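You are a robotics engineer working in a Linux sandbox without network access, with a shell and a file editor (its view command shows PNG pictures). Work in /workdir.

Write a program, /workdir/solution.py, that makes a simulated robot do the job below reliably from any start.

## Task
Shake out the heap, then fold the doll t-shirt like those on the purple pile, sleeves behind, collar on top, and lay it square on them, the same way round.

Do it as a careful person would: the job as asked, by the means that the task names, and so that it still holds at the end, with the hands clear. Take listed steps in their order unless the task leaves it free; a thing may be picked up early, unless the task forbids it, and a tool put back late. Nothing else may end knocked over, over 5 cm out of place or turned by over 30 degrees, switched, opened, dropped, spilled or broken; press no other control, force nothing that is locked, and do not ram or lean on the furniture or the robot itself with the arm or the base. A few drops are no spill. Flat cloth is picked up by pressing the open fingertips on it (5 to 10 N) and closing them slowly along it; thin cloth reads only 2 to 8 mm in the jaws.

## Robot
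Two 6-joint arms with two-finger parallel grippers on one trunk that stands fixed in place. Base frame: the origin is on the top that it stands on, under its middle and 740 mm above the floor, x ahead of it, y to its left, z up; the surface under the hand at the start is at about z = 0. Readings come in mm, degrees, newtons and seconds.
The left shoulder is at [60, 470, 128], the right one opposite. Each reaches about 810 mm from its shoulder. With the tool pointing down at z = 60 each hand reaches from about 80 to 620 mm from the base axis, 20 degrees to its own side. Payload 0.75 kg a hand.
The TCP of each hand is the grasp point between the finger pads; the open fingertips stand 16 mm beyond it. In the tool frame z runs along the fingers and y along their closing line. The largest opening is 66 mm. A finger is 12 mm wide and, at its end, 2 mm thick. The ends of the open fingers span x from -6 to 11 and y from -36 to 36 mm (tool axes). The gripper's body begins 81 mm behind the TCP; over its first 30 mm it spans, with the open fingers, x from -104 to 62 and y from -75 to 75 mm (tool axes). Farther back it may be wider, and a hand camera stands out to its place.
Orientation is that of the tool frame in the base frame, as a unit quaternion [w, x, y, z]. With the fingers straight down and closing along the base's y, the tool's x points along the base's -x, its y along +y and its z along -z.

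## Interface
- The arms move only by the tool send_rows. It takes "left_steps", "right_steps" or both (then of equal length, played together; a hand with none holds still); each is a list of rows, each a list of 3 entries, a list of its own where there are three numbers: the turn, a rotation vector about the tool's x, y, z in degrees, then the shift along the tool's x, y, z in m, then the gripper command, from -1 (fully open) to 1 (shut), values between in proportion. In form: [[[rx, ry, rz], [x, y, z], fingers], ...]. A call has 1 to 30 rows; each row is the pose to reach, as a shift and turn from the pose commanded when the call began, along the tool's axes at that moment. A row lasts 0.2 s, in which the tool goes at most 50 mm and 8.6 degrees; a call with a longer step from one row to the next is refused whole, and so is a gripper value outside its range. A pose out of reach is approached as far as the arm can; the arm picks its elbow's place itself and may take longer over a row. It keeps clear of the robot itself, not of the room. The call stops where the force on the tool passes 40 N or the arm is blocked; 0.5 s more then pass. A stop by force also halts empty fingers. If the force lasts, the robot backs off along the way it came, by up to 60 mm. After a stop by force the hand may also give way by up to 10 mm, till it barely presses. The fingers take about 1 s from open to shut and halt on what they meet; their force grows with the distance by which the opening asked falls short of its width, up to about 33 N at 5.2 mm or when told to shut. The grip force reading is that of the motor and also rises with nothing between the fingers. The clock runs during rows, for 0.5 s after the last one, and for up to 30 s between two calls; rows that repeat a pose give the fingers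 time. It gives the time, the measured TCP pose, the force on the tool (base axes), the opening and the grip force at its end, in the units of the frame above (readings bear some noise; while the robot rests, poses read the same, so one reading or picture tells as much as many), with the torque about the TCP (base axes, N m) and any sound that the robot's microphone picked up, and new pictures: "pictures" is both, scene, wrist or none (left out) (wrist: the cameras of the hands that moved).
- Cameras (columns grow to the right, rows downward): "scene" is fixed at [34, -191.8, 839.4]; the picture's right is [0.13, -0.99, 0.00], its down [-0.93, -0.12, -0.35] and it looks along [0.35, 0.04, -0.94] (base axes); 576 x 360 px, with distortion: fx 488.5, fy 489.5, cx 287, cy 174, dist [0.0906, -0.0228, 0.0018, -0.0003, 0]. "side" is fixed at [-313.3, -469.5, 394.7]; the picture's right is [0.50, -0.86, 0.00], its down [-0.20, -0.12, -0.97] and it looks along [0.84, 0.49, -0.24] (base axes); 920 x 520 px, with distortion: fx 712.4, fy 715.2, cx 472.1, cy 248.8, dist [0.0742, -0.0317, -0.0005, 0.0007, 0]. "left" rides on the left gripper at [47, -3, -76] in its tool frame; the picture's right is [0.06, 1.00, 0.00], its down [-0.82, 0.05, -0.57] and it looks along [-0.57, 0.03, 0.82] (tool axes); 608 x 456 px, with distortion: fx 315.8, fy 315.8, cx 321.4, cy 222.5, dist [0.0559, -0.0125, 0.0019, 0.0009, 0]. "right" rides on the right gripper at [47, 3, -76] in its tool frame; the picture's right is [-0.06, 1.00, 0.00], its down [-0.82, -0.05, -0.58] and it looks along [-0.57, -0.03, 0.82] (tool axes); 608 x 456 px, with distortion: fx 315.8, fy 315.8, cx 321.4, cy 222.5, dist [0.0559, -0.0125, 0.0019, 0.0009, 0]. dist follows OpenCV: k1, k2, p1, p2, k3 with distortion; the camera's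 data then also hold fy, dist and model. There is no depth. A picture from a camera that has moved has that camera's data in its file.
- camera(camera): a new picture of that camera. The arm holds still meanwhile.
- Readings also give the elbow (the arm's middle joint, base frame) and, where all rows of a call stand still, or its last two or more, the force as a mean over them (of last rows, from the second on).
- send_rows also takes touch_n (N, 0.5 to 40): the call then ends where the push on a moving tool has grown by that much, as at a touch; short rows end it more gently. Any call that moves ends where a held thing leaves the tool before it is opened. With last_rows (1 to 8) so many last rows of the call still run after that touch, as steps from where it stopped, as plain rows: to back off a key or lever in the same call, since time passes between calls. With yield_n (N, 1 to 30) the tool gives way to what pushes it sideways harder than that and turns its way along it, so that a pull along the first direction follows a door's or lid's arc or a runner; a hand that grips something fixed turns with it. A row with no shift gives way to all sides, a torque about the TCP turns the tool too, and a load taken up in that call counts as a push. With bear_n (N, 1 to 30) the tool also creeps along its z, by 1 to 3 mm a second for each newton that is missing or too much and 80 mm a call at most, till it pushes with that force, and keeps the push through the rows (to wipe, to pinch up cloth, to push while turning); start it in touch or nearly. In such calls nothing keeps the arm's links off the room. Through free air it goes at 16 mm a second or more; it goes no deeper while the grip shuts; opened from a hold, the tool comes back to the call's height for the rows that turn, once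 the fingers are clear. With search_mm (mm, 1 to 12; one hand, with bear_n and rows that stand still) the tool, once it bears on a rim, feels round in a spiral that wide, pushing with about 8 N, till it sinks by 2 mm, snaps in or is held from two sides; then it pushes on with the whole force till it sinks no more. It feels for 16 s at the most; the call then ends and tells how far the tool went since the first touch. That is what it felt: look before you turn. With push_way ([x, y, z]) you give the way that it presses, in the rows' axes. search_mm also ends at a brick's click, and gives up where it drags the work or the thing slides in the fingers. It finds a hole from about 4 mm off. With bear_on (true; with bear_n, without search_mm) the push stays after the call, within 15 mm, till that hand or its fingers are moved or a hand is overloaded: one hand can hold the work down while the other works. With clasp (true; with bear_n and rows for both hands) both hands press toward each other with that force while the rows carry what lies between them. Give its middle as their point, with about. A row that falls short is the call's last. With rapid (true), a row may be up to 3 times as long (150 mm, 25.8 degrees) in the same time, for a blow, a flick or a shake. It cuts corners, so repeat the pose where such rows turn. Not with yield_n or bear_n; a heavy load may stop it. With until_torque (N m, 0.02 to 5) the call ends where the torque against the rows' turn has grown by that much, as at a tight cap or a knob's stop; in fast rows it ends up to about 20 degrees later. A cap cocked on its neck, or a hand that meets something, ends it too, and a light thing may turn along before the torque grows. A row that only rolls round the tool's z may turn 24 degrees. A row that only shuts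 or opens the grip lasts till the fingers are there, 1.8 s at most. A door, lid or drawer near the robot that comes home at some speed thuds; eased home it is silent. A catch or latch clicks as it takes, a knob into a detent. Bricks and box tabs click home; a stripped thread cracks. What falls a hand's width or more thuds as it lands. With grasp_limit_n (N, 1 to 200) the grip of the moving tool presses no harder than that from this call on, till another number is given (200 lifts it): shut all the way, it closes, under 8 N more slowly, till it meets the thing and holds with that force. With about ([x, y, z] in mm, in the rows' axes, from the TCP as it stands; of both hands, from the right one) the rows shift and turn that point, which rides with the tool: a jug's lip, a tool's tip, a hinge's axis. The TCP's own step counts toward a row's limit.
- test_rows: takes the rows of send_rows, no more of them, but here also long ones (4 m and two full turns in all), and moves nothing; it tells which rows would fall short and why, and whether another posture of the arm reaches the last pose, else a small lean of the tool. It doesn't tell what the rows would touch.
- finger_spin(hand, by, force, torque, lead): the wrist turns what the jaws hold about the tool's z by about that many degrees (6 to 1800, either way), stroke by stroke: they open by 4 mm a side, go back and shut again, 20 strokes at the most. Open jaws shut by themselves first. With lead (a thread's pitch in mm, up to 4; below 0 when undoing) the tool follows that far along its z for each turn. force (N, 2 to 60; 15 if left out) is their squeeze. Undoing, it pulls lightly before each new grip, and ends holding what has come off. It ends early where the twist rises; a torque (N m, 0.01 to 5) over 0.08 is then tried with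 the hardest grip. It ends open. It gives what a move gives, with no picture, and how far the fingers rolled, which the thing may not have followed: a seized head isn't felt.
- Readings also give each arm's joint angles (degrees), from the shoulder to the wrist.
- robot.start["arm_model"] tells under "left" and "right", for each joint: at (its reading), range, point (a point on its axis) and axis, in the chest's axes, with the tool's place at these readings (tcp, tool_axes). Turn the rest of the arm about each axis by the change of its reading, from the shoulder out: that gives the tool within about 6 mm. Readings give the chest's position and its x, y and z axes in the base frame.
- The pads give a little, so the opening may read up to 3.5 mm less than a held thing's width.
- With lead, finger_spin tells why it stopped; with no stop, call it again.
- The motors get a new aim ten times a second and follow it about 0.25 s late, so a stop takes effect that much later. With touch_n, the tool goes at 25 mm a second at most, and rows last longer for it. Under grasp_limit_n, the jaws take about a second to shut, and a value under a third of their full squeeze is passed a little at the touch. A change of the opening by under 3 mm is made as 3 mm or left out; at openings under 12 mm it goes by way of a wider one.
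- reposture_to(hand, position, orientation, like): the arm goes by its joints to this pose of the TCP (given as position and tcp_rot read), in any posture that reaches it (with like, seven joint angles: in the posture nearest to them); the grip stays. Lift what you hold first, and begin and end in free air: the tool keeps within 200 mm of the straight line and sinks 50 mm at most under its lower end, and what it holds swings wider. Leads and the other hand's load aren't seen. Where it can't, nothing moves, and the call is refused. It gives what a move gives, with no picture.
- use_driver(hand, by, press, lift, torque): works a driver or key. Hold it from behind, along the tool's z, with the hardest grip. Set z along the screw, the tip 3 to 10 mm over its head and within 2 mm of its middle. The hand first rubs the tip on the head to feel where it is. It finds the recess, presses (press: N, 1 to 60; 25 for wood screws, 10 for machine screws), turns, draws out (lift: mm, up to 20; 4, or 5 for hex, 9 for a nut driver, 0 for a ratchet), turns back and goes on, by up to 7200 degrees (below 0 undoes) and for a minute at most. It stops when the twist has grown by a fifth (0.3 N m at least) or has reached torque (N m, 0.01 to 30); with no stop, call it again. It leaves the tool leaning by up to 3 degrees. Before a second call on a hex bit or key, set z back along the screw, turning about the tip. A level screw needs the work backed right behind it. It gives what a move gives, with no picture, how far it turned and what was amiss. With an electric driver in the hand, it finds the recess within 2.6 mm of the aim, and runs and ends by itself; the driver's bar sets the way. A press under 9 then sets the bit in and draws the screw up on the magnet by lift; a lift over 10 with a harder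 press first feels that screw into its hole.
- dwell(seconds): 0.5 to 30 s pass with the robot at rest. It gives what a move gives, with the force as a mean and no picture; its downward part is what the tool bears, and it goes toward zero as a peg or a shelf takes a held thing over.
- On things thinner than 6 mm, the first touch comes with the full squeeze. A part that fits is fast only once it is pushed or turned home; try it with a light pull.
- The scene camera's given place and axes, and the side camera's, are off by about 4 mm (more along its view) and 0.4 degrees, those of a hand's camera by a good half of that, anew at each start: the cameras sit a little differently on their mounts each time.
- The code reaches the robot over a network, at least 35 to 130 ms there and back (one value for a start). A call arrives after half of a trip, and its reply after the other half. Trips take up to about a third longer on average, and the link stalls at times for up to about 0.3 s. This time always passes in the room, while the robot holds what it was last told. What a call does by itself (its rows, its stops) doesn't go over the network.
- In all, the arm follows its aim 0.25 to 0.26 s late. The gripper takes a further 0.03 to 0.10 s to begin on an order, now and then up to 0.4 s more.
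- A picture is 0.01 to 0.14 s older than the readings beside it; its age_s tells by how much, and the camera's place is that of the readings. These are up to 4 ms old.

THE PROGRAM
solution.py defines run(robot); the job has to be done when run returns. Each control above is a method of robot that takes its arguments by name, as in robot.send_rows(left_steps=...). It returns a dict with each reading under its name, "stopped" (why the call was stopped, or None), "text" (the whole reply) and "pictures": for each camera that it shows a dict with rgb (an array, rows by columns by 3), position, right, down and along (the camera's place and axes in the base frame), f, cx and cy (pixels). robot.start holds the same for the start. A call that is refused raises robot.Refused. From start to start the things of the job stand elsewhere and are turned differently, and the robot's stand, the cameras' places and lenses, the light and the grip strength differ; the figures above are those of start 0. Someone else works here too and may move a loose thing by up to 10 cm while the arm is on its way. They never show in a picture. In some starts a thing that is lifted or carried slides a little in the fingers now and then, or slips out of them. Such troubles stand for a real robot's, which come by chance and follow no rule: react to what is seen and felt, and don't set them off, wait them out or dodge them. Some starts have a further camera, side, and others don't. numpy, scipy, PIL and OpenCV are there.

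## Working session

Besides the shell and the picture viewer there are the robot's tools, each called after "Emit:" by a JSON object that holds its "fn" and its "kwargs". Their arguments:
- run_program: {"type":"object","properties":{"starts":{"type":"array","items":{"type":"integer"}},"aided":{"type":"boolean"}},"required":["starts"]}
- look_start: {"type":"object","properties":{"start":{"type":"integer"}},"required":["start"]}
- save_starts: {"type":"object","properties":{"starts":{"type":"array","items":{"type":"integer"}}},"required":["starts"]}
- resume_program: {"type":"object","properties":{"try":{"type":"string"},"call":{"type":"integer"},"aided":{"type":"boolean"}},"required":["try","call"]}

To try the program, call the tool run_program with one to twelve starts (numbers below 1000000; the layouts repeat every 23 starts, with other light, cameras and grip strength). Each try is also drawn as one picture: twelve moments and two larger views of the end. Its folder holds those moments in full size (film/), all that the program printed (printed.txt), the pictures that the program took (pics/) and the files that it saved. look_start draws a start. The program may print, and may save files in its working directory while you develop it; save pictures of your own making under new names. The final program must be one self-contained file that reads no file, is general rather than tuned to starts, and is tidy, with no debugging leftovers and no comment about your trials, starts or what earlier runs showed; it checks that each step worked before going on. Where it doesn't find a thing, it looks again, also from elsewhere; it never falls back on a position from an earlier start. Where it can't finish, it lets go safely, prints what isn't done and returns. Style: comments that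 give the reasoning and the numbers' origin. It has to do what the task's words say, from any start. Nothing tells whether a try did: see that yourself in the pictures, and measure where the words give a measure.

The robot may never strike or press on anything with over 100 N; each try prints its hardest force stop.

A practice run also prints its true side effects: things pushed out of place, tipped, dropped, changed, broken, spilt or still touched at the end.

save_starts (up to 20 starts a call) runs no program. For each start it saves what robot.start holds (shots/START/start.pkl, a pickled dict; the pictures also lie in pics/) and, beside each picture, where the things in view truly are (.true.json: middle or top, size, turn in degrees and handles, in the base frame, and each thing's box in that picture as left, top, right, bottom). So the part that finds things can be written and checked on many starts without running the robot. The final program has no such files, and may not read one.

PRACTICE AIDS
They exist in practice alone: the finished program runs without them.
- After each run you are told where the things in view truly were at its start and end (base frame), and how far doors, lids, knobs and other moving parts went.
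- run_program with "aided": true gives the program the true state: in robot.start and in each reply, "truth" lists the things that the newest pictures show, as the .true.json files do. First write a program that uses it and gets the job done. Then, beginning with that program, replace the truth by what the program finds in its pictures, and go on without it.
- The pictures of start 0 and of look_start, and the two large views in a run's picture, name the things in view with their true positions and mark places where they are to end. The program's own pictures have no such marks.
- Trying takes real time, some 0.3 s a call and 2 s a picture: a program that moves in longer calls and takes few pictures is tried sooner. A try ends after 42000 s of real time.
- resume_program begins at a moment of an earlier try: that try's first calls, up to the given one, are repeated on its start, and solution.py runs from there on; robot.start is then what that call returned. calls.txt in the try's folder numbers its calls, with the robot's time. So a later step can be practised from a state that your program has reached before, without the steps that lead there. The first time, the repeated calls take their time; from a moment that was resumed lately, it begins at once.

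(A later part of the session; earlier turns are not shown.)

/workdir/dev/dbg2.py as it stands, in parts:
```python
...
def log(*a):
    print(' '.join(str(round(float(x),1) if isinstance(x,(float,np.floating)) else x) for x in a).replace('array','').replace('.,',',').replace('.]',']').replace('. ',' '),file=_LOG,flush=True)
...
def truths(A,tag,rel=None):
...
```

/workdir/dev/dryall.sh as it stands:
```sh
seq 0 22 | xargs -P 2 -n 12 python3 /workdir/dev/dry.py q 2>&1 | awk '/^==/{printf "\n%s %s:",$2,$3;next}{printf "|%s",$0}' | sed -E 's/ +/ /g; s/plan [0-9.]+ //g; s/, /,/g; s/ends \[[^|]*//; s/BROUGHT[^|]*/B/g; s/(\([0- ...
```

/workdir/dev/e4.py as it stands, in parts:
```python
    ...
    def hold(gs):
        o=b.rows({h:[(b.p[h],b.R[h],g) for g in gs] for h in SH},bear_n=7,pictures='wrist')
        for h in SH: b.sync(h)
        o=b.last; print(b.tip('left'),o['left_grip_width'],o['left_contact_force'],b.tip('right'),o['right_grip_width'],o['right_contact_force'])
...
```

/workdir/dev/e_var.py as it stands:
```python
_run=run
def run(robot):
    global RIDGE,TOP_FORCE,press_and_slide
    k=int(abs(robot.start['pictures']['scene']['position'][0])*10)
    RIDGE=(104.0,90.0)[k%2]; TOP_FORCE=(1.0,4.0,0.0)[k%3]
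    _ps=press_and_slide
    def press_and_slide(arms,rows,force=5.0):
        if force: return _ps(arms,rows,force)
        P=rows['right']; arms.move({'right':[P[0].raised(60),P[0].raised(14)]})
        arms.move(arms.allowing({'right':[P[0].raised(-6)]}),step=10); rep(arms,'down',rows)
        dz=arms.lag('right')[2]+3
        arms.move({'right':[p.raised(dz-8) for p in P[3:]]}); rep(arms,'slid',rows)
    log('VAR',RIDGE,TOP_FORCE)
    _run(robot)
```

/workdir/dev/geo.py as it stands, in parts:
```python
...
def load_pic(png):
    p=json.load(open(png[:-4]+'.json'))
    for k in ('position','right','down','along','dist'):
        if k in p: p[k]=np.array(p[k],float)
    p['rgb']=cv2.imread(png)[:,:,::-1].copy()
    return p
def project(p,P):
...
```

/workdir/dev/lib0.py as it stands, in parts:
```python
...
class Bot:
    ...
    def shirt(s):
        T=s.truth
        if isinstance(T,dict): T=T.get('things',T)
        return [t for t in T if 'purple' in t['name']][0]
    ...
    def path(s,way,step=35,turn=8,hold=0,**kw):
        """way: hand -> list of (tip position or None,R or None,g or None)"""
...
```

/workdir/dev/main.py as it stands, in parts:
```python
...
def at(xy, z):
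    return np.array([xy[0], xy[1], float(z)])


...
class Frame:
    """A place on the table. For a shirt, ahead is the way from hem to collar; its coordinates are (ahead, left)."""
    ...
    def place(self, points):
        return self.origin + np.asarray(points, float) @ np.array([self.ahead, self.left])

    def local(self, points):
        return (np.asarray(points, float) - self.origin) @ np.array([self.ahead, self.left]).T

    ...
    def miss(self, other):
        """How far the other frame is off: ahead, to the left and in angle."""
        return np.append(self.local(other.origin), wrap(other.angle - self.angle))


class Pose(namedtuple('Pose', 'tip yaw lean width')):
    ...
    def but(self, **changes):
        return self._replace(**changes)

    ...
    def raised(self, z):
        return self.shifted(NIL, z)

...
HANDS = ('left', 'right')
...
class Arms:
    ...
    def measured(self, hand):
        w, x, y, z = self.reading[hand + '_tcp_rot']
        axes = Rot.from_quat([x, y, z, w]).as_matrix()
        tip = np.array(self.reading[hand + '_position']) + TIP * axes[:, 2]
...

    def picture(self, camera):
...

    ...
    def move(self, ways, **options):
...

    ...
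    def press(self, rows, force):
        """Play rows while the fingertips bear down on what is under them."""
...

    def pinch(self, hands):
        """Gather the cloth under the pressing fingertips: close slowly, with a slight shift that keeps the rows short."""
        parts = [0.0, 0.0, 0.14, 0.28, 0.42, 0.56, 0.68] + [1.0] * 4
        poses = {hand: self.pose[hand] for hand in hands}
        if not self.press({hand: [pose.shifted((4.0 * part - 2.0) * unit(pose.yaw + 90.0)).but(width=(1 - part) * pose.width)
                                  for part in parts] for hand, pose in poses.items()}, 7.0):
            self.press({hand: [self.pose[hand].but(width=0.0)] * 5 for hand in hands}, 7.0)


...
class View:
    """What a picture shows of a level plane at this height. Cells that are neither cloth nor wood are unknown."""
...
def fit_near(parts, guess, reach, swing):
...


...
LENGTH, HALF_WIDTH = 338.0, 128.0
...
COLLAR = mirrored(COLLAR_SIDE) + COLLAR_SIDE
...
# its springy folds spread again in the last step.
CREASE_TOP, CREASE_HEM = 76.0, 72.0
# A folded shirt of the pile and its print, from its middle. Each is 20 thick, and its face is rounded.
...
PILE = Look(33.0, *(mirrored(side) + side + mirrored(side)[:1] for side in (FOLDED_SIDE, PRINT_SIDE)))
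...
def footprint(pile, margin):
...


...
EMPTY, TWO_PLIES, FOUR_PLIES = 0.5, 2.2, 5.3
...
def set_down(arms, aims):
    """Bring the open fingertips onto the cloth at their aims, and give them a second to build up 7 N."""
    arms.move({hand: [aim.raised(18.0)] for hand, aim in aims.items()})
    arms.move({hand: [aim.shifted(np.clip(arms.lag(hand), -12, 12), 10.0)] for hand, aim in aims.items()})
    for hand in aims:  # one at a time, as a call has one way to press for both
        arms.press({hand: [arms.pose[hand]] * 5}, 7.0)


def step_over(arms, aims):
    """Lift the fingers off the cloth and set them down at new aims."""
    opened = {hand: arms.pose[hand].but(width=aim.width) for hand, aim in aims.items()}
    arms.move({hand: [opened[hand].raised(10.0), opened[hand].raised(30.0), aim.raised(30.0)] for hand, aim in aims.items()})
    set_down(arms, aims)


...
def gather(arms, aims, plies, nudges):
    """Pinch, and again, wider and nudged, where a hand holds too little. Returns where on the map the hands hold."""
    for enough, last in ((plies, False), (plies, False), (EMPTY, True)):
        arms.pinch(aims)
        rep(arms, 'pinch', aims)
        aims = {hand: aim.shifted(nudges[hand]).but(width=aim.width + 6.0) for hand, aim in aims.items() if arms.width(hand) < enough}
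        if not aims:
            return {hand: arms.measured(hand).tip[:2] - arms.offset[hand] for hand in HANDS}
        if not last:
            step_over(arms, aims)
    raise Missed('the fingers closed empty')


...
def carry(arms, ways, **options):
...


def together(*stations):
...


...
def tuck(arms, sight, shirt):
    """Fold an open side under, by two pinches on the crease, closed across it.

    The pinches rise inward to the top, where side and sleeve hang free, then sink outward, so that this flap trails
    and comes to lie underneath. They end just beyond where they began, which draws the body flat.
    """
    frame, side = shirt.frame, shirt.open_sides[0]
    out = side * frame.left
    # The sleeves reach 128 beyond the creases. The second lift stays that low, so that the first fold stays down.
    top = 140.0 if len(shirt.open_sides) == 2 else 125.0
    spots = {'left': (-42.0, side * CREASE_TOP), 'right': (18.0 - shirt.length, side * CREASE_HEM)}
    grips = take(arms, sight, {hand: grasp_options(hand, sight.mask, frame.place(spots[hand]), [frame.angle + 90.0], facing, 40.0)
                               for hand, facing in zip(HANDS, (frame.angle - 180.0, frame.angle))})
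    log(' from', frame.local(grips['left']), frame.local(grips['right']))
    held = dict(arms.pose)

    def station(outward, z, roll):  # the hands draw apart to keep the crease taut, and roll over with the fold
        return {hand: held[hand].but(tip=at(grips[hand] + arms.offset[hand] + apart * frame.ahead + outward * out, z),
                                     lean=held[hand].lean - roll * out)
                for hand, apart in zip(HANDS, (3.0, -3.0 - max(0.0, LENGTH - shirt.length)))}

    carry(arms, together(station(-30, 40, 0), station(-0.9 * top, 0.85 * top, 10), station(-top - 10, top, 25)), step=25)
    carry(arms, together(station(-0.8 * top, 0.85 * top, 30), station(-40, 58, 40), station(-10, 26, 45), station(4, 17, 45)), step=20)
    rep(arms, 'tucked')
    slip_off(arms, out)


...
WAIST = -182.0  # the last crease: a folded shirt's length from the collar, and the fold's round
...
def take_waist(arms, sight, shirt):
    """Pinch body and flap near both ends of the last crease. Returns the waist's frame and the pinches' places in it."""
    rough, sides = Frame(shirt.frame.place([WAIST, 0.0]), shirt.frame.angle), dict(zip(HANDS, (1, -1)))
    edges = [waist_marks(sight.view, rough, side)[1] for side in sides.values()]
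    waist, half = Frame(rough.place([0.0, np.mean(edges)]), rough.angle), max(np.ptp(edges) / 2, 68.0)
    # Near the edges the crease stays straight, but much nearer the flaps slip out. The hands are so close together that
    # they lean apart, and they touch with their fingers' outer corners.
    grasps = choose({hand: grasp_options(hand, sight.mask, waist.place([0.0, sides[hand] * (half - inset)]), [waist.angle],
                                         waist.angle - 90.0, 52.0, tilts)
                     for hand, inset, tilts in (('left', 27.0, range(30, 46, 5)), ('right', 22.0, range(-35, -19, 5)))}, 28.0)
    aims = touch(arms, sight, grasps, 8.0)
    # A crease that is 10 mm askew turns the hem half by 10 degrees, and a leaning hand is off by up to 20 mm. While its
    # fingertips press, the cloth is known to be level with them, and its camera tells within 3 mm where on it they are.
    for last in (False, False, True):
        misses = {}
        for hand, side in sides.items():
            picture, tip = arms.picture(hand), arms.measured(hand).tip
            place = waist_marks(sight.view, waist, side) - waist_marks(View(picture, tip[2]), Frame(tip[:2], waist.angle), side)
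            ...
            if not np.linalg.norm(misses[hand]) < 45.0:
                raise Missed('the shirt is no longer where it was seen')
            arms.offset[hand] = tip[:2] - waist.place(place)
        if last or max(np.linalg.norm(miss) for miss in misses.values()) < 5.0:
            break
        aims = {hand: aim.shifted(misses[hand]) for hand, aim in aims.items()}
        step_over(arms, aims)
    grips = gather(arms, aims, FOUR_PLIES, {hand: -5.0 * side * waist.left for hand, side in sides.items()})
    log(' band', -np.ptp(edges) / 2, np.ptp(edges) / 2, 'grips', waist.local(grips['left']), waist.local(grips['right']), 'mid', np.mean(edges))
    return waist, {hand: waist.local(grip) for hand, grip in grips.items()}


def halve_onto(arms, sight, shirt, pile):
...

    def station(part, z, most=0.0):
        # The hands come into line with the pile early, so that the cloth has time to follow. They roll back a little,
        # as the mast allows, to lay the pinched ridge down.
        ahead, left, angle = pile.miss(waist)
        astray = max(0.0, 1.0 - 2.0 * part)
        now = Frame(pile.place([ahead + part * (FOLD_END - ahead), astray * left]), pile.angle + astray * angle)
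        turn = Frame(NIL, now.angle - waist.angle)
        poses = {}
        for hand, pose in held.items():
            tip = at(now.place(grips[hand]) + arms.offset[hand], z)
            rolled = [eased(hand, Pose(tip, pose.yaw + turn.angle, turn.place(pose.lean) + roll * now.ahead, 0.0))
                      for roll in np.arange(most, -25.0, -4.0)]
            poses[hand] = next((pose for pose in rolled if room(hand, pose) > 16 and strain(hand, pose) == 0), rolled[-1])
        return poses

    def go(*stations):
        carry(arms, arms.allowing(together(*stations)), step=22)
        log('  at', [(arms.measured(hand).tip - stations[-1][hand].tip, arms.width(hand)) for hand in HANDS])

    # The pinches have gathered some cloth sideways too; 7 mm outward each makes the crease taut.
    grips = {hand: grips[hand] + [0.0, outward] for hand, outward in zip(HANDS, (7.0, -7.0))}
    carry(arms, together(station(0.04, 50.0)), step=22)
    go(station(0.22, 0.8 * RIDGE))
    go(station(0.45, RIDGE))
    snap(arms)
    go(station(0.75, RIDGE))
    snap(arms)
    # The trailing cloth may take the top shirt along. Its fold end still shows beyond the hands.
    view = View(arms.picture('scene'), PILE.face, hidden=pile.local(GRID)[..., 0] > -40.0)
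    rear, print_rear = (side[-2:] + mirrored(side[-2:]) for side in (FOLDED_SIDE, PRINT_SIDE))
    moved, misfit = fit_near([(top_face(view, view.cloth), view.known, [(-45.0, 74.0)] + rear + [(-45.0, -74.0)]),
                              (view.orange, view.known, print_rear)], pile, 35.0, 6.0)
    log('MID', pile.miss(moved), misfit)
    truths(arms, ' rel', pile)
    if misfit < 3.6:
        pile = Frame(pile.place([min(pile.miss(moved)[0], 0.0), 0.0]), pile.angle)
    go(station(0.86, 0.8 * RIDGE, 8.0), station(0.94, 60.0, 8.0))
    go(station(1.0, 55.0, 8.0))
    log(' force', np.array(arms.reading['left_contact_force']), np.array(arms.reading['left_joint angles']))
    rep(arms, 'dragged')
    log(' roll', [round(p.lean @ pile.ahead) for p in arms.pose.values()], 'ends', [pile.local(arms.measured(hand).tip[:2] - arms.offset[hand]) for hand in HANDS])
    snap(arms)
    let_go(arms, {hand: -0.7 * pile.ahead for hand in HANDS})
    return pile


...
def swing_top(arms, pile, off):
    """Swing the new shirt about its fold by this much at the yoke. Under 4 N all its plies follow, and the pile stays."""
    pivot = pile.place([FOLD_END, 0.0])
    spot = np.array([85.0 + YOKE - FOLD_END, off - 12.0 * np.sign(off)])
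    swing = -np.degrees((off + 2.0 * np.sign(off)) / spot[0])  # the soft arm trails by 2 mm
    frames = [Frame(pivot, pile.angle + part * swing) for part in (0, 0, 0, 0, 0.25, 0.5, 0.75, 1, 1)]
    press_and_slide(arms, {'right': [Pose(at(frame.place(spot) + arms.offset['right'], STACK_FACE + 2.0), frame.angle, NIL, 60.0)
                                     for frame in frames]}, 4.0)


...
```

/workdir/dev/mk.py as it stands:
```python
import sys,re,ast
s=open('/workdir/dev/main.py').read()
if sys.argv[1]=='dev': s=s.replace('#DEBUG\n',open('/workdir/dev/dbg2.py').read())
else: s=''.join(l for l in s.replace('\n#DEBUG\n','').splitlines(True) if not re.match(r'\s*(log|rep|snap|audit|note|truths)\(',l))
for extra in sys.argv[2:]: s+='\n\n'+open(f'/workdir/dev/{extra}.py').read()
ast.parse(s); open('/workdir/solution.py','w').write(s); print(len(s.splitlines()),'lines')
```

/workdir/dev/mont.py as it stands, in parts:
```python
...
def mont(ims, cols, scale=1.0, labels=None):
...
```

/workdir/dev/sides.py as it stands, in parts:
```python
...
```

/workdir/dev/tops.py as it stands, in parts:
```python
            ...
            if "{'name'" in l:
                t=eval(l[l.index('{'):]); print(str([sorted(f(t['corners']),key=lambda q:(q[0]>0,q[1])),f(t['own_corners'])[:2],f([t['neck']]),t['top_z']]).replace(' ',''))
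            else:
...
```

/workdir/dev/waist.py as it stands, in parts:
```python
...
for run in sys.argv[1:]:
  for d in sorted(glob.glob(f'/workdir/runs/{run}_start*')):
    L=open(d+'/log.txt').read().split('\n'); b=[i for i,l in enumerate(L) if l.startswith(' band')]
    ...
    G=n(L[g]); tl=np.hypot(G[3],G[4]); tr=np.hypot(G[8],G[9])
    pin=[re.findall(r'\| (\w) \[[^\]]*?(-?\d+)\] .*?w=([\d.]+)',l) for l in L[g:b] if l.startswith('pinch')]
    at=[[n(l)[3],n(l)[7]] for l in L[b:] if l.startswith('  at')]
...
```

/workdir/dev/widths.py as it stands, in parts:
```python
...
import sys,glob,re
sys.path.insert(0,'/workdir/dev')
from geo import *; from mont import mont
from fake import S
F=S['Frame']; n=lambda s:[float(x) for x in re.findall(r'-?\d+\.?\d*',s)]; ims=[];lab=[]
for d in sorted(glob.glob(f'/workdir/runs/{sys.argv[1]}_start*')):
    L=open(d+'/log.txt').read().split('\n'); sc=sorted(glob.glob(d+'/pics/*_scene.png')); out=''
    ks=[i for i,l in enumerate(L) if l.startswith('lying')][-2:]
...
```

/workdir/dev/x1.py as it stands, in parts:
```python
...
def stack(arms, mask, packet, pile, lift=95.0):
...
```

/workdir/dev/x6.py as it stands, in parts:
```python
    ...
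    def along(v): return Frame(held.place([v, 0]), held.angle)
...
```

View /workdir/view/a.png

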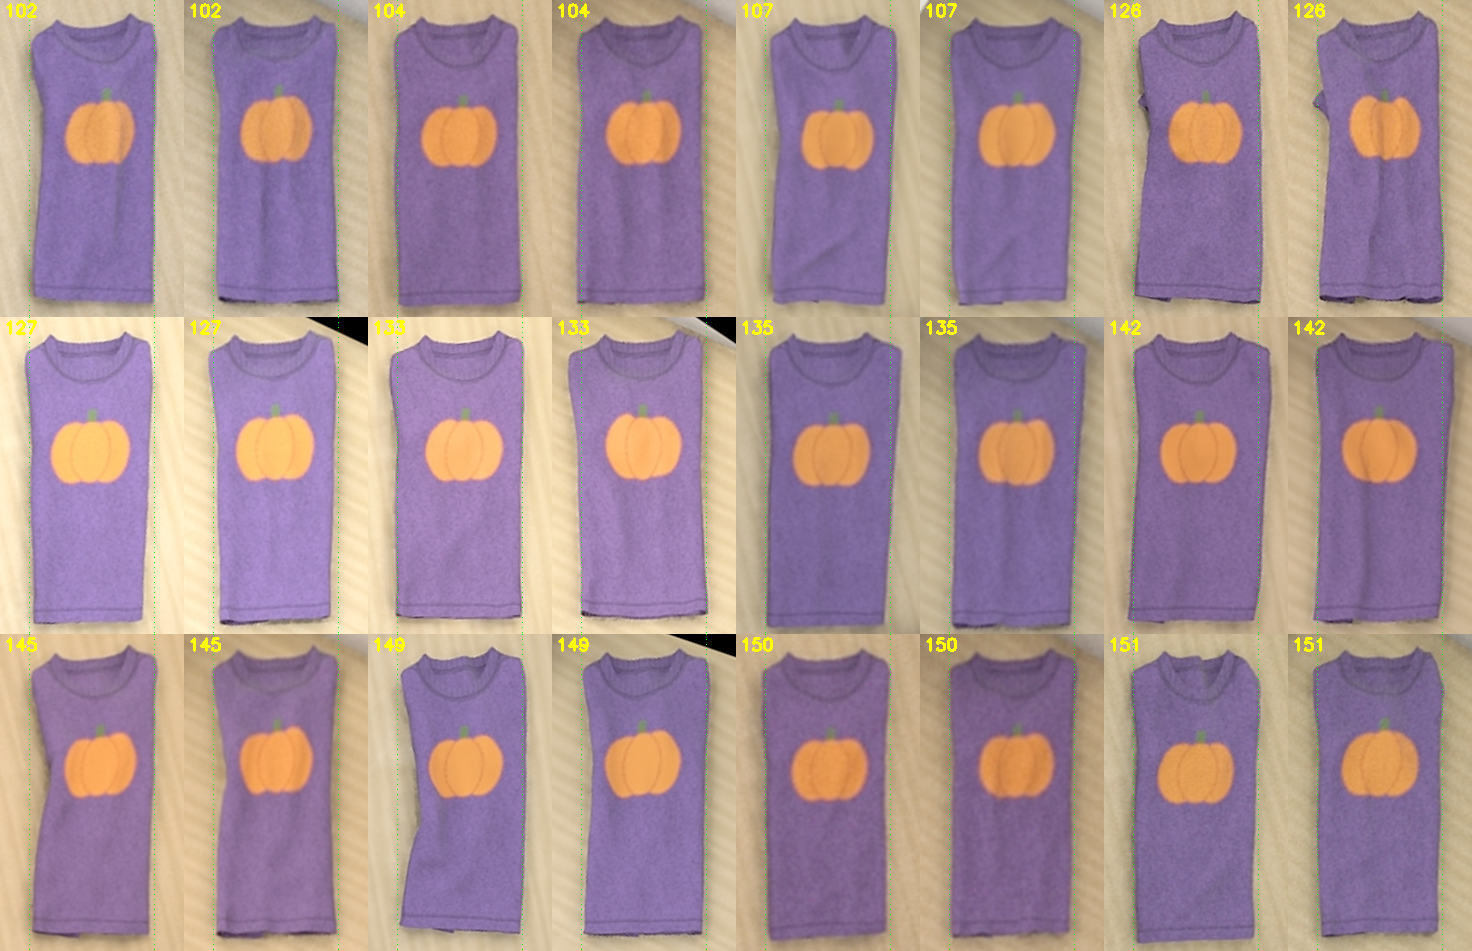

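```bash
cd /workdir && cat > dev/flare.py <<'E'
"""flare.py run... : widths of the strip and of the packet made from it (truth)"""
import sys,glob,re
sys.path.insert(0,'/workdir/dev')
from geo import *
from fake import S
F=S['Frame']; n=lambda s:[float(x) for x in re.findall(r'-?\d+\.?\d*',s)]
for run in sys.argv[1:]:
  for d in sorted(glob.glob(f'/workdir/runs/{run}_start*')):
    L=open(d+'/log.txt').read().split('\n'); sc=sorted(glob.glob(d+'/pics/*_scene.png'))
    if not any(l.startswith('LAID') for l in L): continue
    k=[i for i,l in enumerate(L) if l.startswith('lying')][-1]
    ly=n(L[k]); sh=F(ly[:2],ly[8]); pic=load_pic(sc[sum(1 for l in L[:k+1] if l.startswith(('LOOK','PILE')))])
    v=S['View'](pic,5.); loc=sh.local(S['GRID']); m=v.cloth&(np.abs(loc[...,1])<125)&(loc[...,0]<20)&(loc[...,0]>-350); e=sh.local(S['outline'](S['blobs'](m,3000)[0]))
    w=[int(np.ptp(e[np.abs(e[:,0]-a)<6,1])+2) if (np.abs(e[:,0]-a)<6).any() else 0 for a in (-32,-182,-310)]
    oc=[l for l in L[:k] if l.startswith('LOOK')][-1]; h0=sh.local(np.array(eval(oc[oc.index('oc')+3:oc.index(' neck')]))[:2,:2])[:,1]
    l=[l for l in L if l.startswith('LAID')][0]
    if "{'name'" in l:
        t=eval(l[l.index('{'):]); m=[j for j,x in enumerate(L) if x.startswith('MID')][-1]; p=n(L[max(j for j in range(m) if L[j].startswith('PILE'))]); P=F(p[:2],p[2])
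        c,h,neck=(P.local(np.array(q)[:,:2]) for q in (t['corners'],t['own_corners'][:2],[t['neck']])); top=t['top_z']
    else:
        c,h,neck=(np.array(eval(l[l.index(a)+len(a):l.index(b)]))[:,:2] for a,b in (('corners ',' oc'),(' oc ',' neck'),(' neck ',' centre'))); h=h[:2]; top=n(l[l.index('top'):])[0]
    c=np.array(sorted(c.tolist(),key=lambda q:(q[0]>0,q[1]))); fy=c[:2,1].mean(); ang=np.degrees(np.arctan2(c[0,0]-c[1,0],c[1,1]-c[0,1]))
    var=[x for x in L if x.startswith(('VAR','RIDGE'))]; g=[n(x) for x in L if x.startswith(' band')][-1]; we=[re.findall(r'w=([\d.]+)',x) for x in L if x.startswith('dragged')][-1]
    print(d.split('start')[1],var[0][4:] if var else '',f'strip {w} fold w {c[1,1]-c[0,1]:.0f} at ({c[:2,0].mean():.0f},{fy:.0f}) {ang:.0f}deg | sh {c[3,1]-fy:.0f} {c[2,1]-fy:.0f} neck ({neck[0,0]:.0f},{neck[0,1]-fy:.0f}) | hem +{h[0,1]-fy-h0[0]:.0f} {h[1,1]-fy-h0[1]:.0f} a {h[0,0]:.0f} {h[1,0]:.0f} | top {top:.0f} w',*we)
E
python3 dev/flare.py 036 037 038
```

```text
106 E 122.0 strip [137, 137, 141] fold w 125 at (-70,-3) -12deg | sh 79 -100 neck (93,-34) | hem +30 -25 a 91 69 | top 75 w 5.2 7.5
111 E 122.0 strip [148, 143, 143] fold w 119 at (-89,-9) -1deg | sh 79 -88 neck (77,-14) | hem +27 -5 a 61 59 | top 73 w 6.5 6.8
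117 E 104.0 strip [154, 136, 137] fold w 123 at (-90,-19) 9deg | sh 106 -59 neck (76,25) | hem +46 15 a 31 43 | top 76 w 4.2 7.3
120 E 122.0 strip [146, 137, 135] fold w 128 at (-87,-13) 2deg | sh 103 -63 neck (80,12) | hem +37 0 a 61 58 | top 72 w 6.7 6.3
123 E 104.0 strip [146, 141, 150] fold w 123 at (-72,-9) -6deg | sh 79 -100 neck (94,-28) | hem +16 -1 a 79 65 | top 79 w 7.3 7.0
124 E 104.0 strip [147, 134, 141] fold w 126 at (-89,-3) -2deg | sh 74 -77 neck (80,-2) | hem +17 -7 a 57 57 | top 76 w 7.7 6.4
131 E 122.0 strip [158, 150, 152] fold w 130 at (-83,-7) -10deg | sh 77 -98 neck (80,-6) | hem +24 -4 a 84 51 | top 74 w 3.4 8.0
132 E 104.0 strip [149, 138, 135] fold w 127 at (-86,-13) -1deg | sh 61 -88 neck (91,-22) | hem +42 10 a 55 55 | top 70 w 3.8 6.3
136 E 122.0 strip [148, 140, 137] fold w 143 at (-86,-12) 2deg | sh 100 -87 neck (85,-8) | hem +41 21 a 46 48 | top 78 w 3.0 7.9
137 E 104.0 strip [150, 135, 137] fold w 122 at (-90,-5) 0deg | sh 83 -68 neck (84,8) | hem +13 -21 a 58 47 | top 72 w 7.1 7.4
138 E 122.0 strip [154, 145, 138] fold w 137 at (-86,-0) -0deg | sh 77 -101 neck (87,-8) | hem +10 -35 a 59 59 | top 72 w 6.6 7.7
139 E 104.0 strip [154, 139, 137] fold w 124 at (-83,-5) -5deg | sh 84 -97 neck (87,-12) | hem +23 -18 a 76 50 | top 78 w 6.6 6.6
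105 104.0 1.0 strip [151, 126, 135] fold w 123 at (-82,5) -2deg | sh 67 -83 neck (96,-18) | hem +16 -12 a 54 63 | top 72 w 7.3 5.6
128 90.0 1.0 strip [146, 141, 145] fold w 113 at (-89,-10) -1deg | sh 75 -73 neck (79,-7) | hem +42 16 a 40 57 | top 82 w 4.2 7.2
129 90.0 0.0 strip [145, 138, 139] fold w 121 at (-90,7) -14deg | sh 55 -107 neck (70,-30) | hem +-7 -35 a 82 48 | top 73 w 7.7 6.5
130 90.0 4.0 strip [146, 133, 132] fold w 126 at (-94,-8) 9deg | sh 86 -62 neck (78,13) | hem +33 21 a 41 44 | top 72 w 4.6 6.8
140 104.0 0.0 strip [155, 143, 146] fold w 133 at (-93,-17) 14deg | sh 103 -49 neck (83,15) | hem +66 52 a 12 36 | top 74 w 4.4 6.8
141 104.0 4.0 strip [162, 150, 147] fold w 134 at (-80,8) -11deg | sh 75 -111 neck (71,-11) | hem +6 -25 a 85 57 | top 80 w 4.2 5.9
143 104.0 1.0 strip [144, 135, 136] fold w 125 at (-81,-1) -7deg | sh 47 -109 neck (83,-26) | hem +10 -23 a 60 55 | top 70 w 6.2 6.7
144 90.0 1.0 strip [160, 148, 154] fold w 131 at (-93,-5) 2deg | sh 95 -82 neck (76,16) | hem +23 13 a 53 53 | top 73 w 4.0 7.6
146 104.0 4.0 strip [138, 137, 139] fold w 125 at (-80,-9) -14deg | sh 73 -101 neck (82,-37) | hem +24 10 a 70 45 | top 76 w 7.2 5.8
147 104.0 0.0 strip [156, 140, 147] fold w 127 at (-100,-9) -0deg | sh 81 -86 neck (63,16) | hem +16 -5 a 63 46 | top 75 w 7.4 7.0
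148 90.0 0.0 strip [151, 139, 136] fold w 136 at (-77,-1) -7deg | sh 68 -75 neck (80,-11) | hem +-15 -21 a 58 53 | top 82 w 3.4 7.7
157 90.0 4.0 strip [153, 143, 141] fold w 129 at (-90,3) 3deg | sh 70 -89 neck (84,-7) | hem +17 7 a 48 57 | top 72 w 6.6 7.0
102  strip [151, 139, 146] fold w 139 at (-85,-15) 1deg | sh 106 -93 neck (84,-19) | hem +60 21 a 59 61 | top 71 w 7.8 7.8
104  strip [147, 148, 153] fold w 135 at (-82,-6) 8deg | sh 98 -43 neck (83,23) | hem +31 10 a 49 66 | top 75 w 6.8 4.0
107  strip [156, 142, 137] fold w 130 at (-85,-2) -3deg | sh 70 -88 neck (81,-13) | hem +26 -5 a 61 49 | top 79 w 6.5 6.0
126  strip [145, 134, 149] fold w 142 at (-84,-8) 0deg | sh 72 -78 neck (89,-11) | hem +20 -24 a 52 56 | top 73 w 7.3 7.6
127  strip [151, 140, 132] fold w 115 at (-99,-10) 5deg | sh 99 -51 neck (72,23) | hem +24 -35 a 48 44 | top 75 w 7.2 5.5
133  strip [160, 147, 151] fold w 138 at (-91,-12) 7deg | sh 103 -87 neck (83,13) | hem +46 31 a 33 55 | top 73 w 6.1 5.3
135  strip [158, 146, 143] fold w 129 at (-106,3) -2deg | sh 77 -95 neck (68,1) | hem +12 -9 a 46 41 | top 69 w 7.5 7.5
142  strip [165, 151, 152] fold w 137 at (-87,-3) 5deg | sh 99 -88 neck (81,17) | hem +25 3 a 55 56 | top 69 w 6.6 6.6
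145  strip [148, 129, 140] fold w 122 at (-113,-7) 7deg | sh 87 -60 neck (62,12) | hem +30 10 a 21 35 | top 75 w 5.3 6.8
149  strip [153, 136, 143] fold w 128 at (-90,4) -2deg | sh 77 -91 neck (75,-5) | hem +13 -4 a 59 45 | top 77 w 6.9 8.1
150  strip [151, 141, 143] fold w 131 at (-91,-10) 6deg | sh 93 -61 neck (79,10) | hem +48 -0 a 49 57 | top 74 w 6.9 6.9
151  strip [152, 147, 141] fold w 121 at (-95,0) -2deg | sh 78 -94 neck (76,-6) | hem +22 -18 a 41 34 | top 74 w 4.4 6.8
```

```bash
cd /workdir && python3 - <<'E'
import glob,sys
sys.path.insert(0,'dev')
from geo import *; from mont import mont
ims=[];lab=[]
for h in ('left','right'):
  for s in (102,107,133,127,149):
    d=f'runs/038_start{s}/pics'
    r=sorted(glob.glob(d+f'/*_{h}.png'))
    im=cv2.imread(r[-1]); ims.append((255*(im/255.)**.7).astype(np.uint8)); lab.append(f'{s} {h}')
cv2.imwrite('view/a.png',mont(ims,5,0.5,lab))
E
```

```text
(no output)
```

View /workdir/view/a.png

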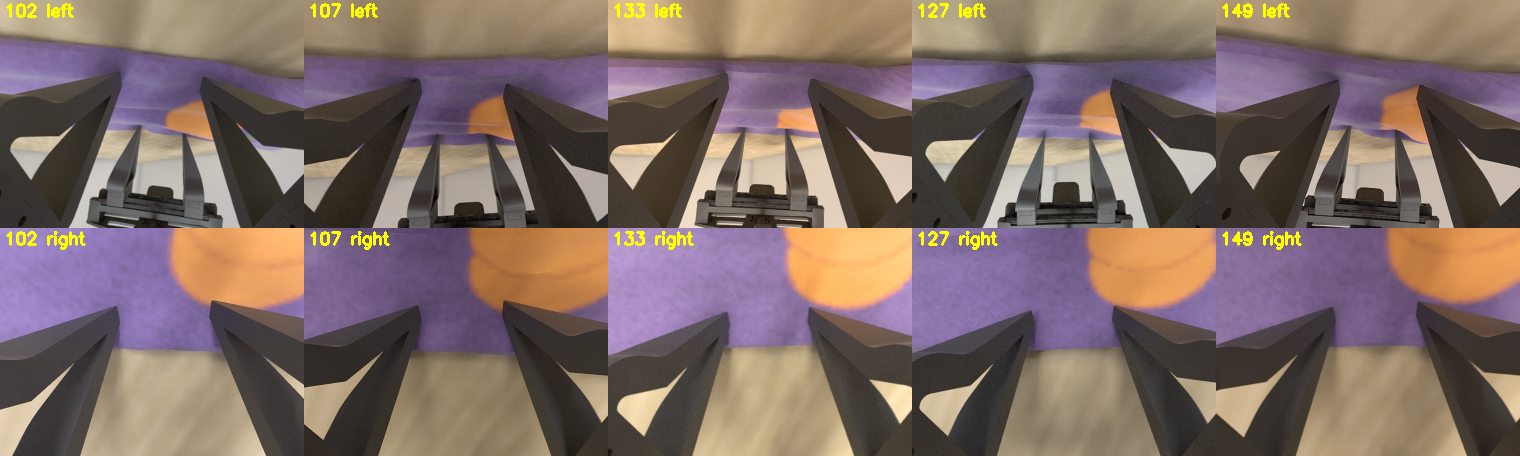

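```bash
cd /workdir && python3 dev/sides.py 038 102,104,127,142 2,3,4,5 "(250,-200,55)" 170 4 380
```

```text
(no output)
```

View /workdir/view/a.png

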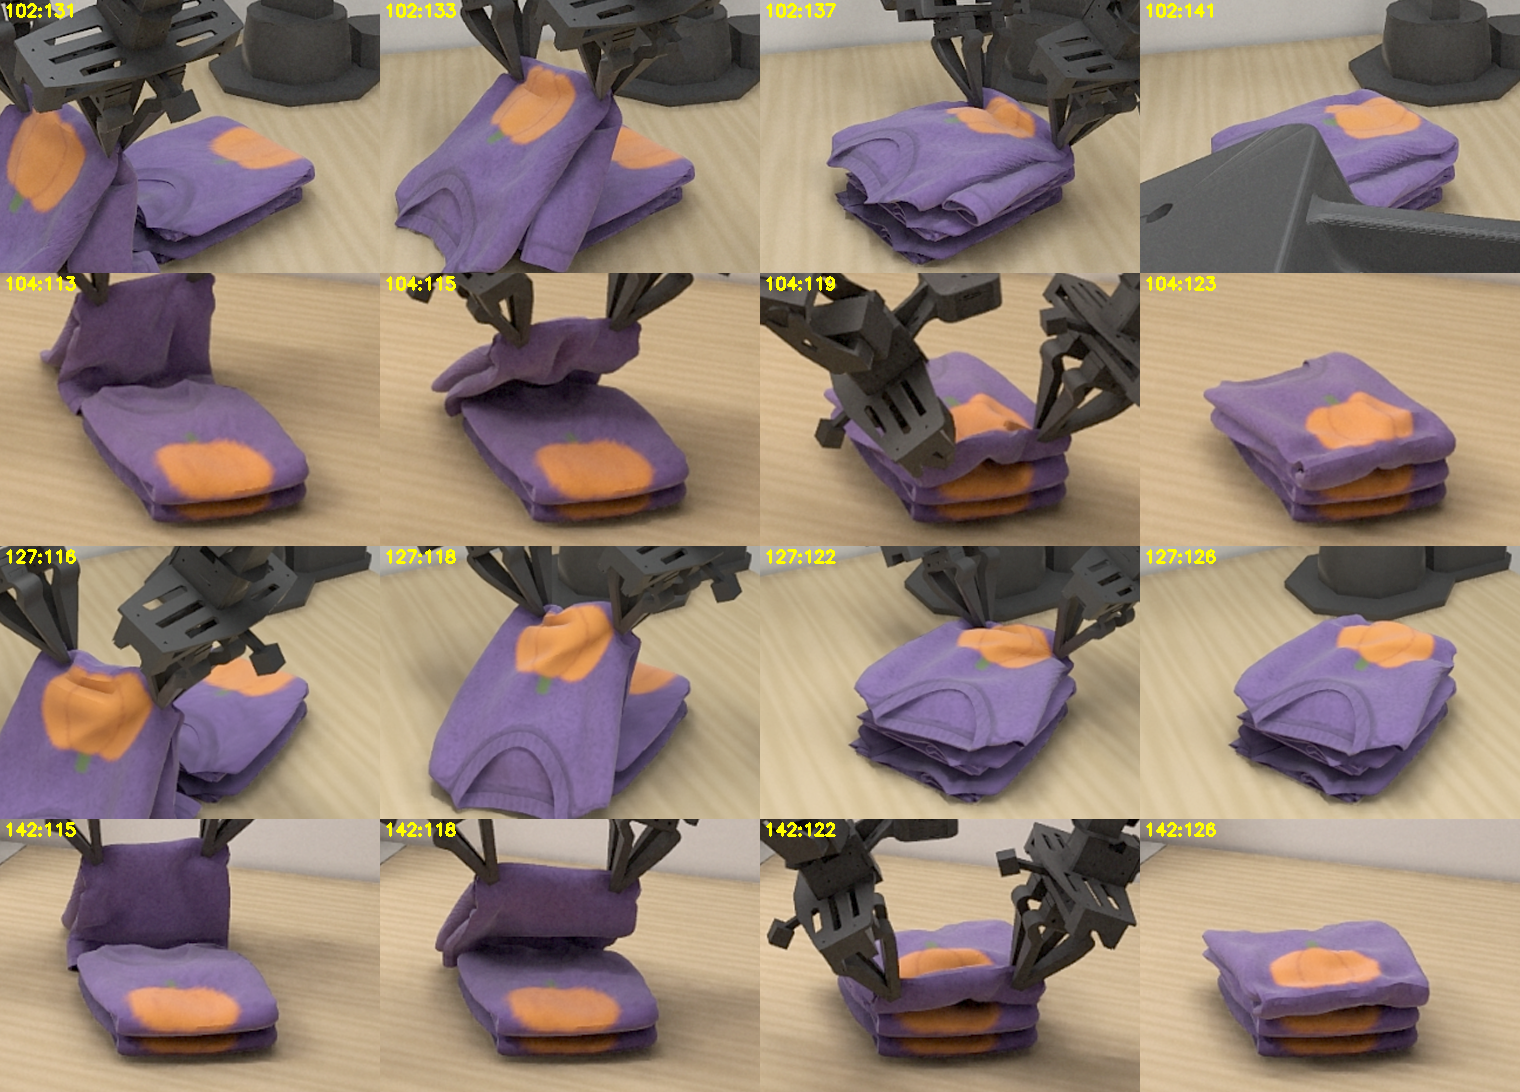

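```bash
cd /workdir && cat > dev/mid.py <<'E'
"""mid.py run... : collar in the mid-drag scene picture against the laid one"""
import sys,glob,re
sys.path.insert(0,'/workdir/dev')
from geo import *; from mont import mont
from fake import S
F=S['Frame']; n=lambda s:[float(x) for x in re.findall(r'-?\d+\.?\d*',s)]; ims=[];lab=[]
for run in sys.argv[1:]:
  for d in sorted(glob.glob(f'/workdir/runs/{run}_start*')):
    L=open(d+'/log.txt').read().split('\n'); sc=sorted(glob.glob(d+'/pics/*_scene.png'))
    m=[j for j,x in enumerate(L) if x.startswith('MID')][-1]; p=n(L[max(j for j in range(m) if L[j].startswith('PILE'))]); P=F(p[:2],p[2])
    pic=load_pic(sc[1+sum(1 for l in L[:m] if l.startswith(('LOOK','PILE')))])
    v=S['View'](pic,15.); c,mis=S['fit_near']([(v.cloth,v.known,S['COLLAR'])],F(P.place([150,0]),P.angle),42.,18.)
    t=[l for l in L if l.startswith('TOP')]
    print(d.split('start')[1],P.miss(c).round(),round(mis,1),n(t[0])[:4] if t else '')
    a,b=np.meshgrid(np.arange(200,-118,-1.3),np.arange(150,-150,-1.3),indexing='ij')
    uv=project(pic,np.dstack([P.place(np.stack([a,b],-1)),np.full(a.shape,30.)])).astype(np.float32)
    im=cv2.remap(pic['rgb'],uv[...,0],uv[...,1],cv2.INTER_CUBIC)[:,:,::-1]; im=(255*(im/255.)**.7).astype(np.uint8).copy()
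    for y in (-81,81): im[::5,int((150-y)/1.3)]=(0,255,0)
    ims.append(im); lab.append(d.split('start')[1])
cv2.imwrite('/workdir/view/a.png',mont(ims[-12:],6,1,lab[-12:]))
E
python3 dev/mid.py 037 038
```

```text
105 [130.   2.  12.] 2.7 [94.0, -5.0, 0.0, 2.3]
128 [142.  -1.   6.] 3.7 [89.0, -6.0, 3.0, 4.6]
129 [147.  -8.  -2.] 4.3 [87.0, -29.0, -10.0, 3.8]
130 [137.  -4.  14.] 3.0 [85.0, 6.0, 3.0, 2.5]
140 [143.   5.   6.] 3.9 [91.0, 15.0, 11.0, 4.5]
141 [129.  12.  -1.] 4.8 [82.0, -5.0, 0.0, 4.3]
143 [147.  -7.  -5.] 2.4 [90.0, -54.0, -21.0, 5.9]
144 [137.  11.  13.] 3.6 [85.0, 17.0, 8.0, 2.6]
146 [147. -24.  -5.] 3.8 [90.0, -27.0, -3.0, 2.7]
147 [132.  -6.  16.] 4.1 [82.0, 16.0, 5.0, 3.9]
148 [147. -16.   2.] 4.3 [91.0, 2.0, 1.0, 3.0]
157 [149.  -1.   5.] 3.2 [93.0, -5.0, 0.0, 2.5]
102 [124. -14.  20.] 3.6 [92.0, -33.0, -8.0, 2.9]
104 [138.  23.  13.] 3.2 [90.0, 20.0, 11.0, 2.0]
107 [149. -31.  -9.] 4.2 [92.0, -23.0, -5.0, 3.2]
126 [143.  50.  -7.] 3.7 [94.0, -19.0, -2.0, 2.0]
127 [130.  10.  16.] 3.2 [80.0, 23.0, 11.0, 3.1]
133 [132.  -4.   4.] 3.7 [82.0, 14.0, 10.0, 1.8]
135 [126.  37. -12.] 3.7 [80.0, 5.0, 2.0, 2.2]
142 [128.  15.  17.] 3.0 [87.0, 13.0, 5.0, 1.6]
145 [131.   4.  12.] 3.4 [80.0, 5.0, 3.0, 2.3]
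149 [139.  -2.  15.] 3.5 [89.0, 3.0, 1.0, 2.0]
150 [130.  -2.  16.] 3.0 [84.0, 8.0, 6.0, 2.3]
151 [145.  -5.   2.] 2.0 [89.0, 9.0, 4.0, 4.0]
```

View /workdir/view/a.png

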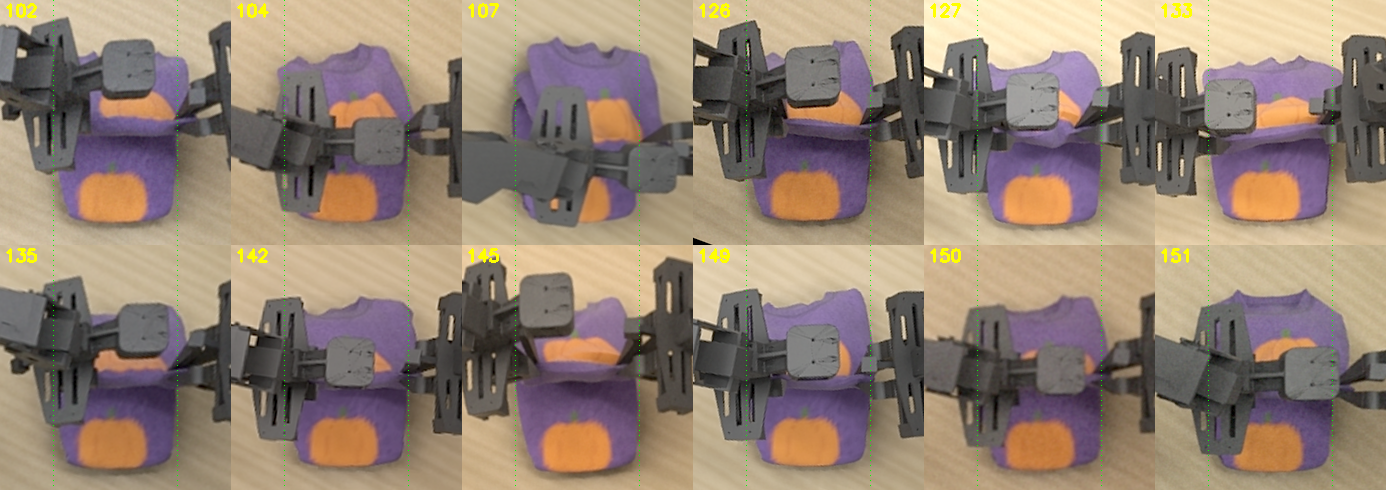

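```bash
cd /workdir && python3 - <<'E'
s=open('dev/main.py').read()
def rep(a,b,n=1):
    global s
    assert s.count(a)==n,(a,s.count(a)); s=s.replace(a,b)
rep("parts = [0.0, 0.0, 0.14,","parts = [0.0, 0.14,")
rep("and give them a second to build up 7 N","and give them time to build up 7 N")
rep("arms.press({hand: [arms.pose[hand]] * 5}, 7.0)\n\n\ndef step_over","arms.press({hand: [arms.pose[hand]] * 9}, 7.0)\n\n\ndef step_over")
rep('''    """Lift the fingers off the cloth and set them down at new aims."""
    opened = {hand: arms.pose[hand].but(width=aim.width) for hand, aim in aims.items()}
    arms.move({hand: [opened[hand].raised(10.0), opened[hand].raised(30.0), aim.raised(30.0)] for hand, aim in aims.items()})
''','''    """Open the fingers while they still press, which spreads out what they had gathered, and set them down at new aims."""
    opened = {hand: arms.pose[hand].but(width=aim.width) for hand, aim in aims.items()}
    arms.move({hand: [opened[hand], opened[hand].raised(30.0), aim.raised(26.0)] for hand, aim in aims.items()})
''')
rep('''    """Pinch, and again, wider and nudged, where a hand holds too little. Returns where on the map the hands hold."""
    for enough, last in ((plies, False), (plies, False), (EMPTY, True)):
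        arms.pinch(aims)
''','''    """Pinch, and again, wider and nudged, where a hand holds too little. Returns where on the map the held cloth lay,
    with the height that the hand read there. A hand that slides as it closes takes the cloth along."""
    grips = {}
    for enough, last in ((plies, False), (plies, False), (EMPTY, True)):
        grips.update({hand: arms.measured(hand).tip - at(arms.offset[hand], 0.0) for hand in aims})
        arms.pinch(aims)
''')
rep("            return {hand: arms.measured(hand).tip[:2] - arms.offset[hand] for hand in HANDS}\n","            return grips\n")
rep("log(' from', frame.local(grips['left']), frame.local(grips['right']))","log(' from', frame.local(grips['left'][:2]), frame.local(grips['right'][:2]))")
rep("at(grips[hand] + arms.offset[hand] + apart * frame.ahead + outward * out, z)","at(grips[hand][:2] + arms.offset[hand] + apart * frame.ahead + outward * out, z)")
rep("(3.0, -3.0 - max(0.0, LENGTH - shirt.length))","(5.0, -5.0 - max(0.0, LENGTH - shirt.length))")
rep("station(-10, 26, 45), station(4, 17, 45))","station(-8, 26, 45), station(8, 17, 45))")
rep("CREASE_TOP, CREASE_HEM = 76.0, 72.0","CREASE_TOP, CREASE_HEM = 76.0, 69.0")
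rep("waist.place([0.0, sides[hand] * (half - inset)])","waist.place([sides[hand], sides[hand] * (half - inset)])")
rep("(('left', 27.0, range","(('left', 25.0, range")
rep("'grips', waist.local(grips['left']), waist.local(grips['right']), 'mid', np.mean(edges))\n    return waist, {hand: waist.local(grip) for hand, grip in grips.items()}",
    "'grips', waist.local(grips['left'][:2]), waist.local(grips['right'][:2]), 'mid', np.mean(edges), 'z', grips['left'][2], grips['right'][2], 'closed', [waist.local(arms.measured(hand).tip[:2] - arms.offset[hand]) for hand in HANDS])\n"
    "    # 5 mm outward each takes up the cloth's ripples and makes the crease taut. On the cloth a hand should read 6 high.\n"
    "    return waist, {hand: at(waist.local(grip[:2]) + [0.0, 5.0 * sides[hand]], grip[2] - 6.0) for hand, grip in grips.items()}")
rep("def station(part, z, most=0.0):","def station(part, z, most=0.0, swing=0.0):")
rep("pile.angle + astray * angle)","pile.angle + astray * angle + swing)")
rep("tip = at(now.place(grips[hand]) + arms.offset[hand], z)","tip = at(now.place(grips[hand][:2]) + arms.offset[hand], z + grips[hand][2])")
rep('''    # The pinches have gathered some cloth sideways too; 7 mm outward each makes the crease taut.
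    grips = {hand: grips[hand] + [0.0, outward] for hand, outward in zip(HANDS, (7.0, -7.0))}
    carry(arms, together(station(0.04, 50.0)), step=22)
    go(station(0.22, 0.8 * RIDGE))
''','''    carry(arms, together(station(0.04, 48.0)), step=22)
    go(station(0.22, 0.9 * RIDGE))
''')
rep('''    go(station(0.86, 0.8 * RIDGE, 8.0), station(0.94, 60.0, 8.0))
    go(station(1.0, 55.0, 8.0))
''','''    go(station(0.86, 66.0, 8.0), station(0.94, 58.0, 8.0))
    # The collar now shows beyond the hands. Over the last 20 mm they turn the crease so as to bring it to the middle.
    view = View(arms.picture('scene'), PILE.face + 12.0, hidden=~footprint(pile, 90.0))
    collar, misfit = fit_near([(view.cloth, view.known, COLLAR)], Frame(pile.place([105.0, 0.0]), pile.angle), 35.0, 12.0)
    swing = np.clip(np.degrees(pile.miss(collar)[1] / WAIST), -10.0, 10.0) if misfit < 3.5 else 0.0
    log('STEER', pile.miss(collar), misfit, swing)
    truths(arms, 'HELD')
    go(station(1.0, 55.0, 8.0, swing))
''')
rep("(off + 2.0 * np.sign(off)) / spot[0])  # the soft arm trails by 2 mm","(off + 7.0 * np.sign(off)) / spot[0])  # the soft arm trails by 7 mm")
open('dev/main.py','w').write(s)
open('dev/e_var.py','w').write('''_run=run
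def run(robot):
    global RIDGE
    k=int(abs(robot.start['pictures']['scene']['position'][0])*10)
    RIDGE=(72.0,84.0)[k%2]
    log('VAR',RIDGE)
    _run(robot)
''')
E
python3 dev/mk.py dev && python3 dev/dry.py v 5 | grep -v -E "^  e |tilt|down" | tail -22 | cut -c1-170; sh dev/dryall.sh | grep -o -E "^[0-9]+ [0-9]+:|NEAR[^|]*|ROOM[^|]*|STRAIN[^|]*|ROLL[^|]*|HALT[^|]*" | tr '\n' ' ' | cut -c1-1500; python3 - <<'E'
import pickle
done=set(list(range(0,13))+[15,19,20,25,46,47,48,49,50,53,54,58,60,62,65,66]+list(range(100,153))+[157])
print()
for n in list(range(0,26))+list(range(100,160)):
    if n in done: continue
    k=int(abs(pickle.load(open(f'/workdir/shots/{n}/start.pkl','rb'))['pictures']['scene']['position'][0])*10); print((n,n%23,k%2),end=' ')
E
```

```text
1185 lines
 gauge right at [  4 -57] offset [-4  2] was [3 2] 2.0
 gauge left at [ 5 51] offset [-16  -2] was [-12  -3] 2.0
 gauge right at [  0 -55] offset [-5  1] was [-4  2] 2.0
pinch t=167.8 | l [453 -23   2] e=[0 0 7] w=6 | r [ 500 -115    2] e=[0 0 7] w=6
 band -77.2 77.2 grips [ 5 51] [  0 -55] mid -3.8 z 2.0 2.0 closed [([ 7, 51]), ([  2, -55])]
  at [(([ 0, -0,  0]), 6), (([0, 0, 0]), 6)]
  at [(([ 0, -0,  0]), 6), (([0, 0, 0]), 6)]
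  at [(([ 0, -0,  0]), 6), (([ 0, -0,  0]), 6)]
MID [55  9 -7] 3.9
  at [(([-0,  0,  0]), 6), (([-0, -0,  0]), 6)]
STEER [122 -29  13] 4.5 0.0
  at [(([-0,  0,  0]), 6), (([-0, -0,  0]), 6)]
 force [-1 -0  0] [-0 -4  0 99 -0 85 -0]
dragged t=175.8 | l [ 142 -150   51] e=[0 0 0] w=6 | r [ 192 -251   51] e=[0 0 0] w=6
 roll [8, 8] ends [([-68,  56]), ([-73, -60])]
OVER -9.3
slid t=187.6 | r [ 257 -137    2] e=[0 0 7] w=60.0
OVER 3.1
  plan 440.1 [(3, 277, -22)]
  off [-8  2  1] with [-5 -1] 0.0
BROUGHT 1.0 [-13   2   4] 207.8

12 276: 13 229: 14 245: 15 280: 16 225: NEAR 13.8 315 -45 18  462 -138 96 NEAR 17.3 484 -20 -5  518 -109 18 17 215: 18 212: 19 218: 20 205: 21 214: NEAR 19.2 485 -21 -5  517 -113 18 22 199: NEAR 17.2 476 -19 -5  496 -111 18 0 211: NEAR 19.7 329 -48 18  472 -150 99 1 253: NEAR 18.9 487 -23 -5  502 -116 18 ROOM right -1.4  297 -546 14 66.1 4 9 ROOM right -1.4  297 -546 122 66.1 4 9 2 235: 3 208: NEAR 16.9 468 -22 -5  515 -105 18 4 216: NEAR 19.3 253 -87 18  396 -195 82 5 209: 6 230: 7 223: 8 237: NEAR 12.8 483 -42 -5  514 -127 18 9 221: 10 219: NEAR 18.2 463 -20 -5  502 -108 18 11 278: 

(13, 13, 0) (14, 14, 0) (16, 16, 0) (17, 17, 1) (18, 18, 1) (21, 21, 1) (22, 22, 0) (23, 0, 0) (24, 1, 1) (153, 15, 0) (154, 16, 0) (155, 17, 1) (156, 18, 1) (158, 20, 1) (159, 21, 0) 
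```

```bash
cd /workdir && python3 dev/mk.py dev e_var && cp dev/main.py dev/main_039.py
```

```text
1194 lines
```

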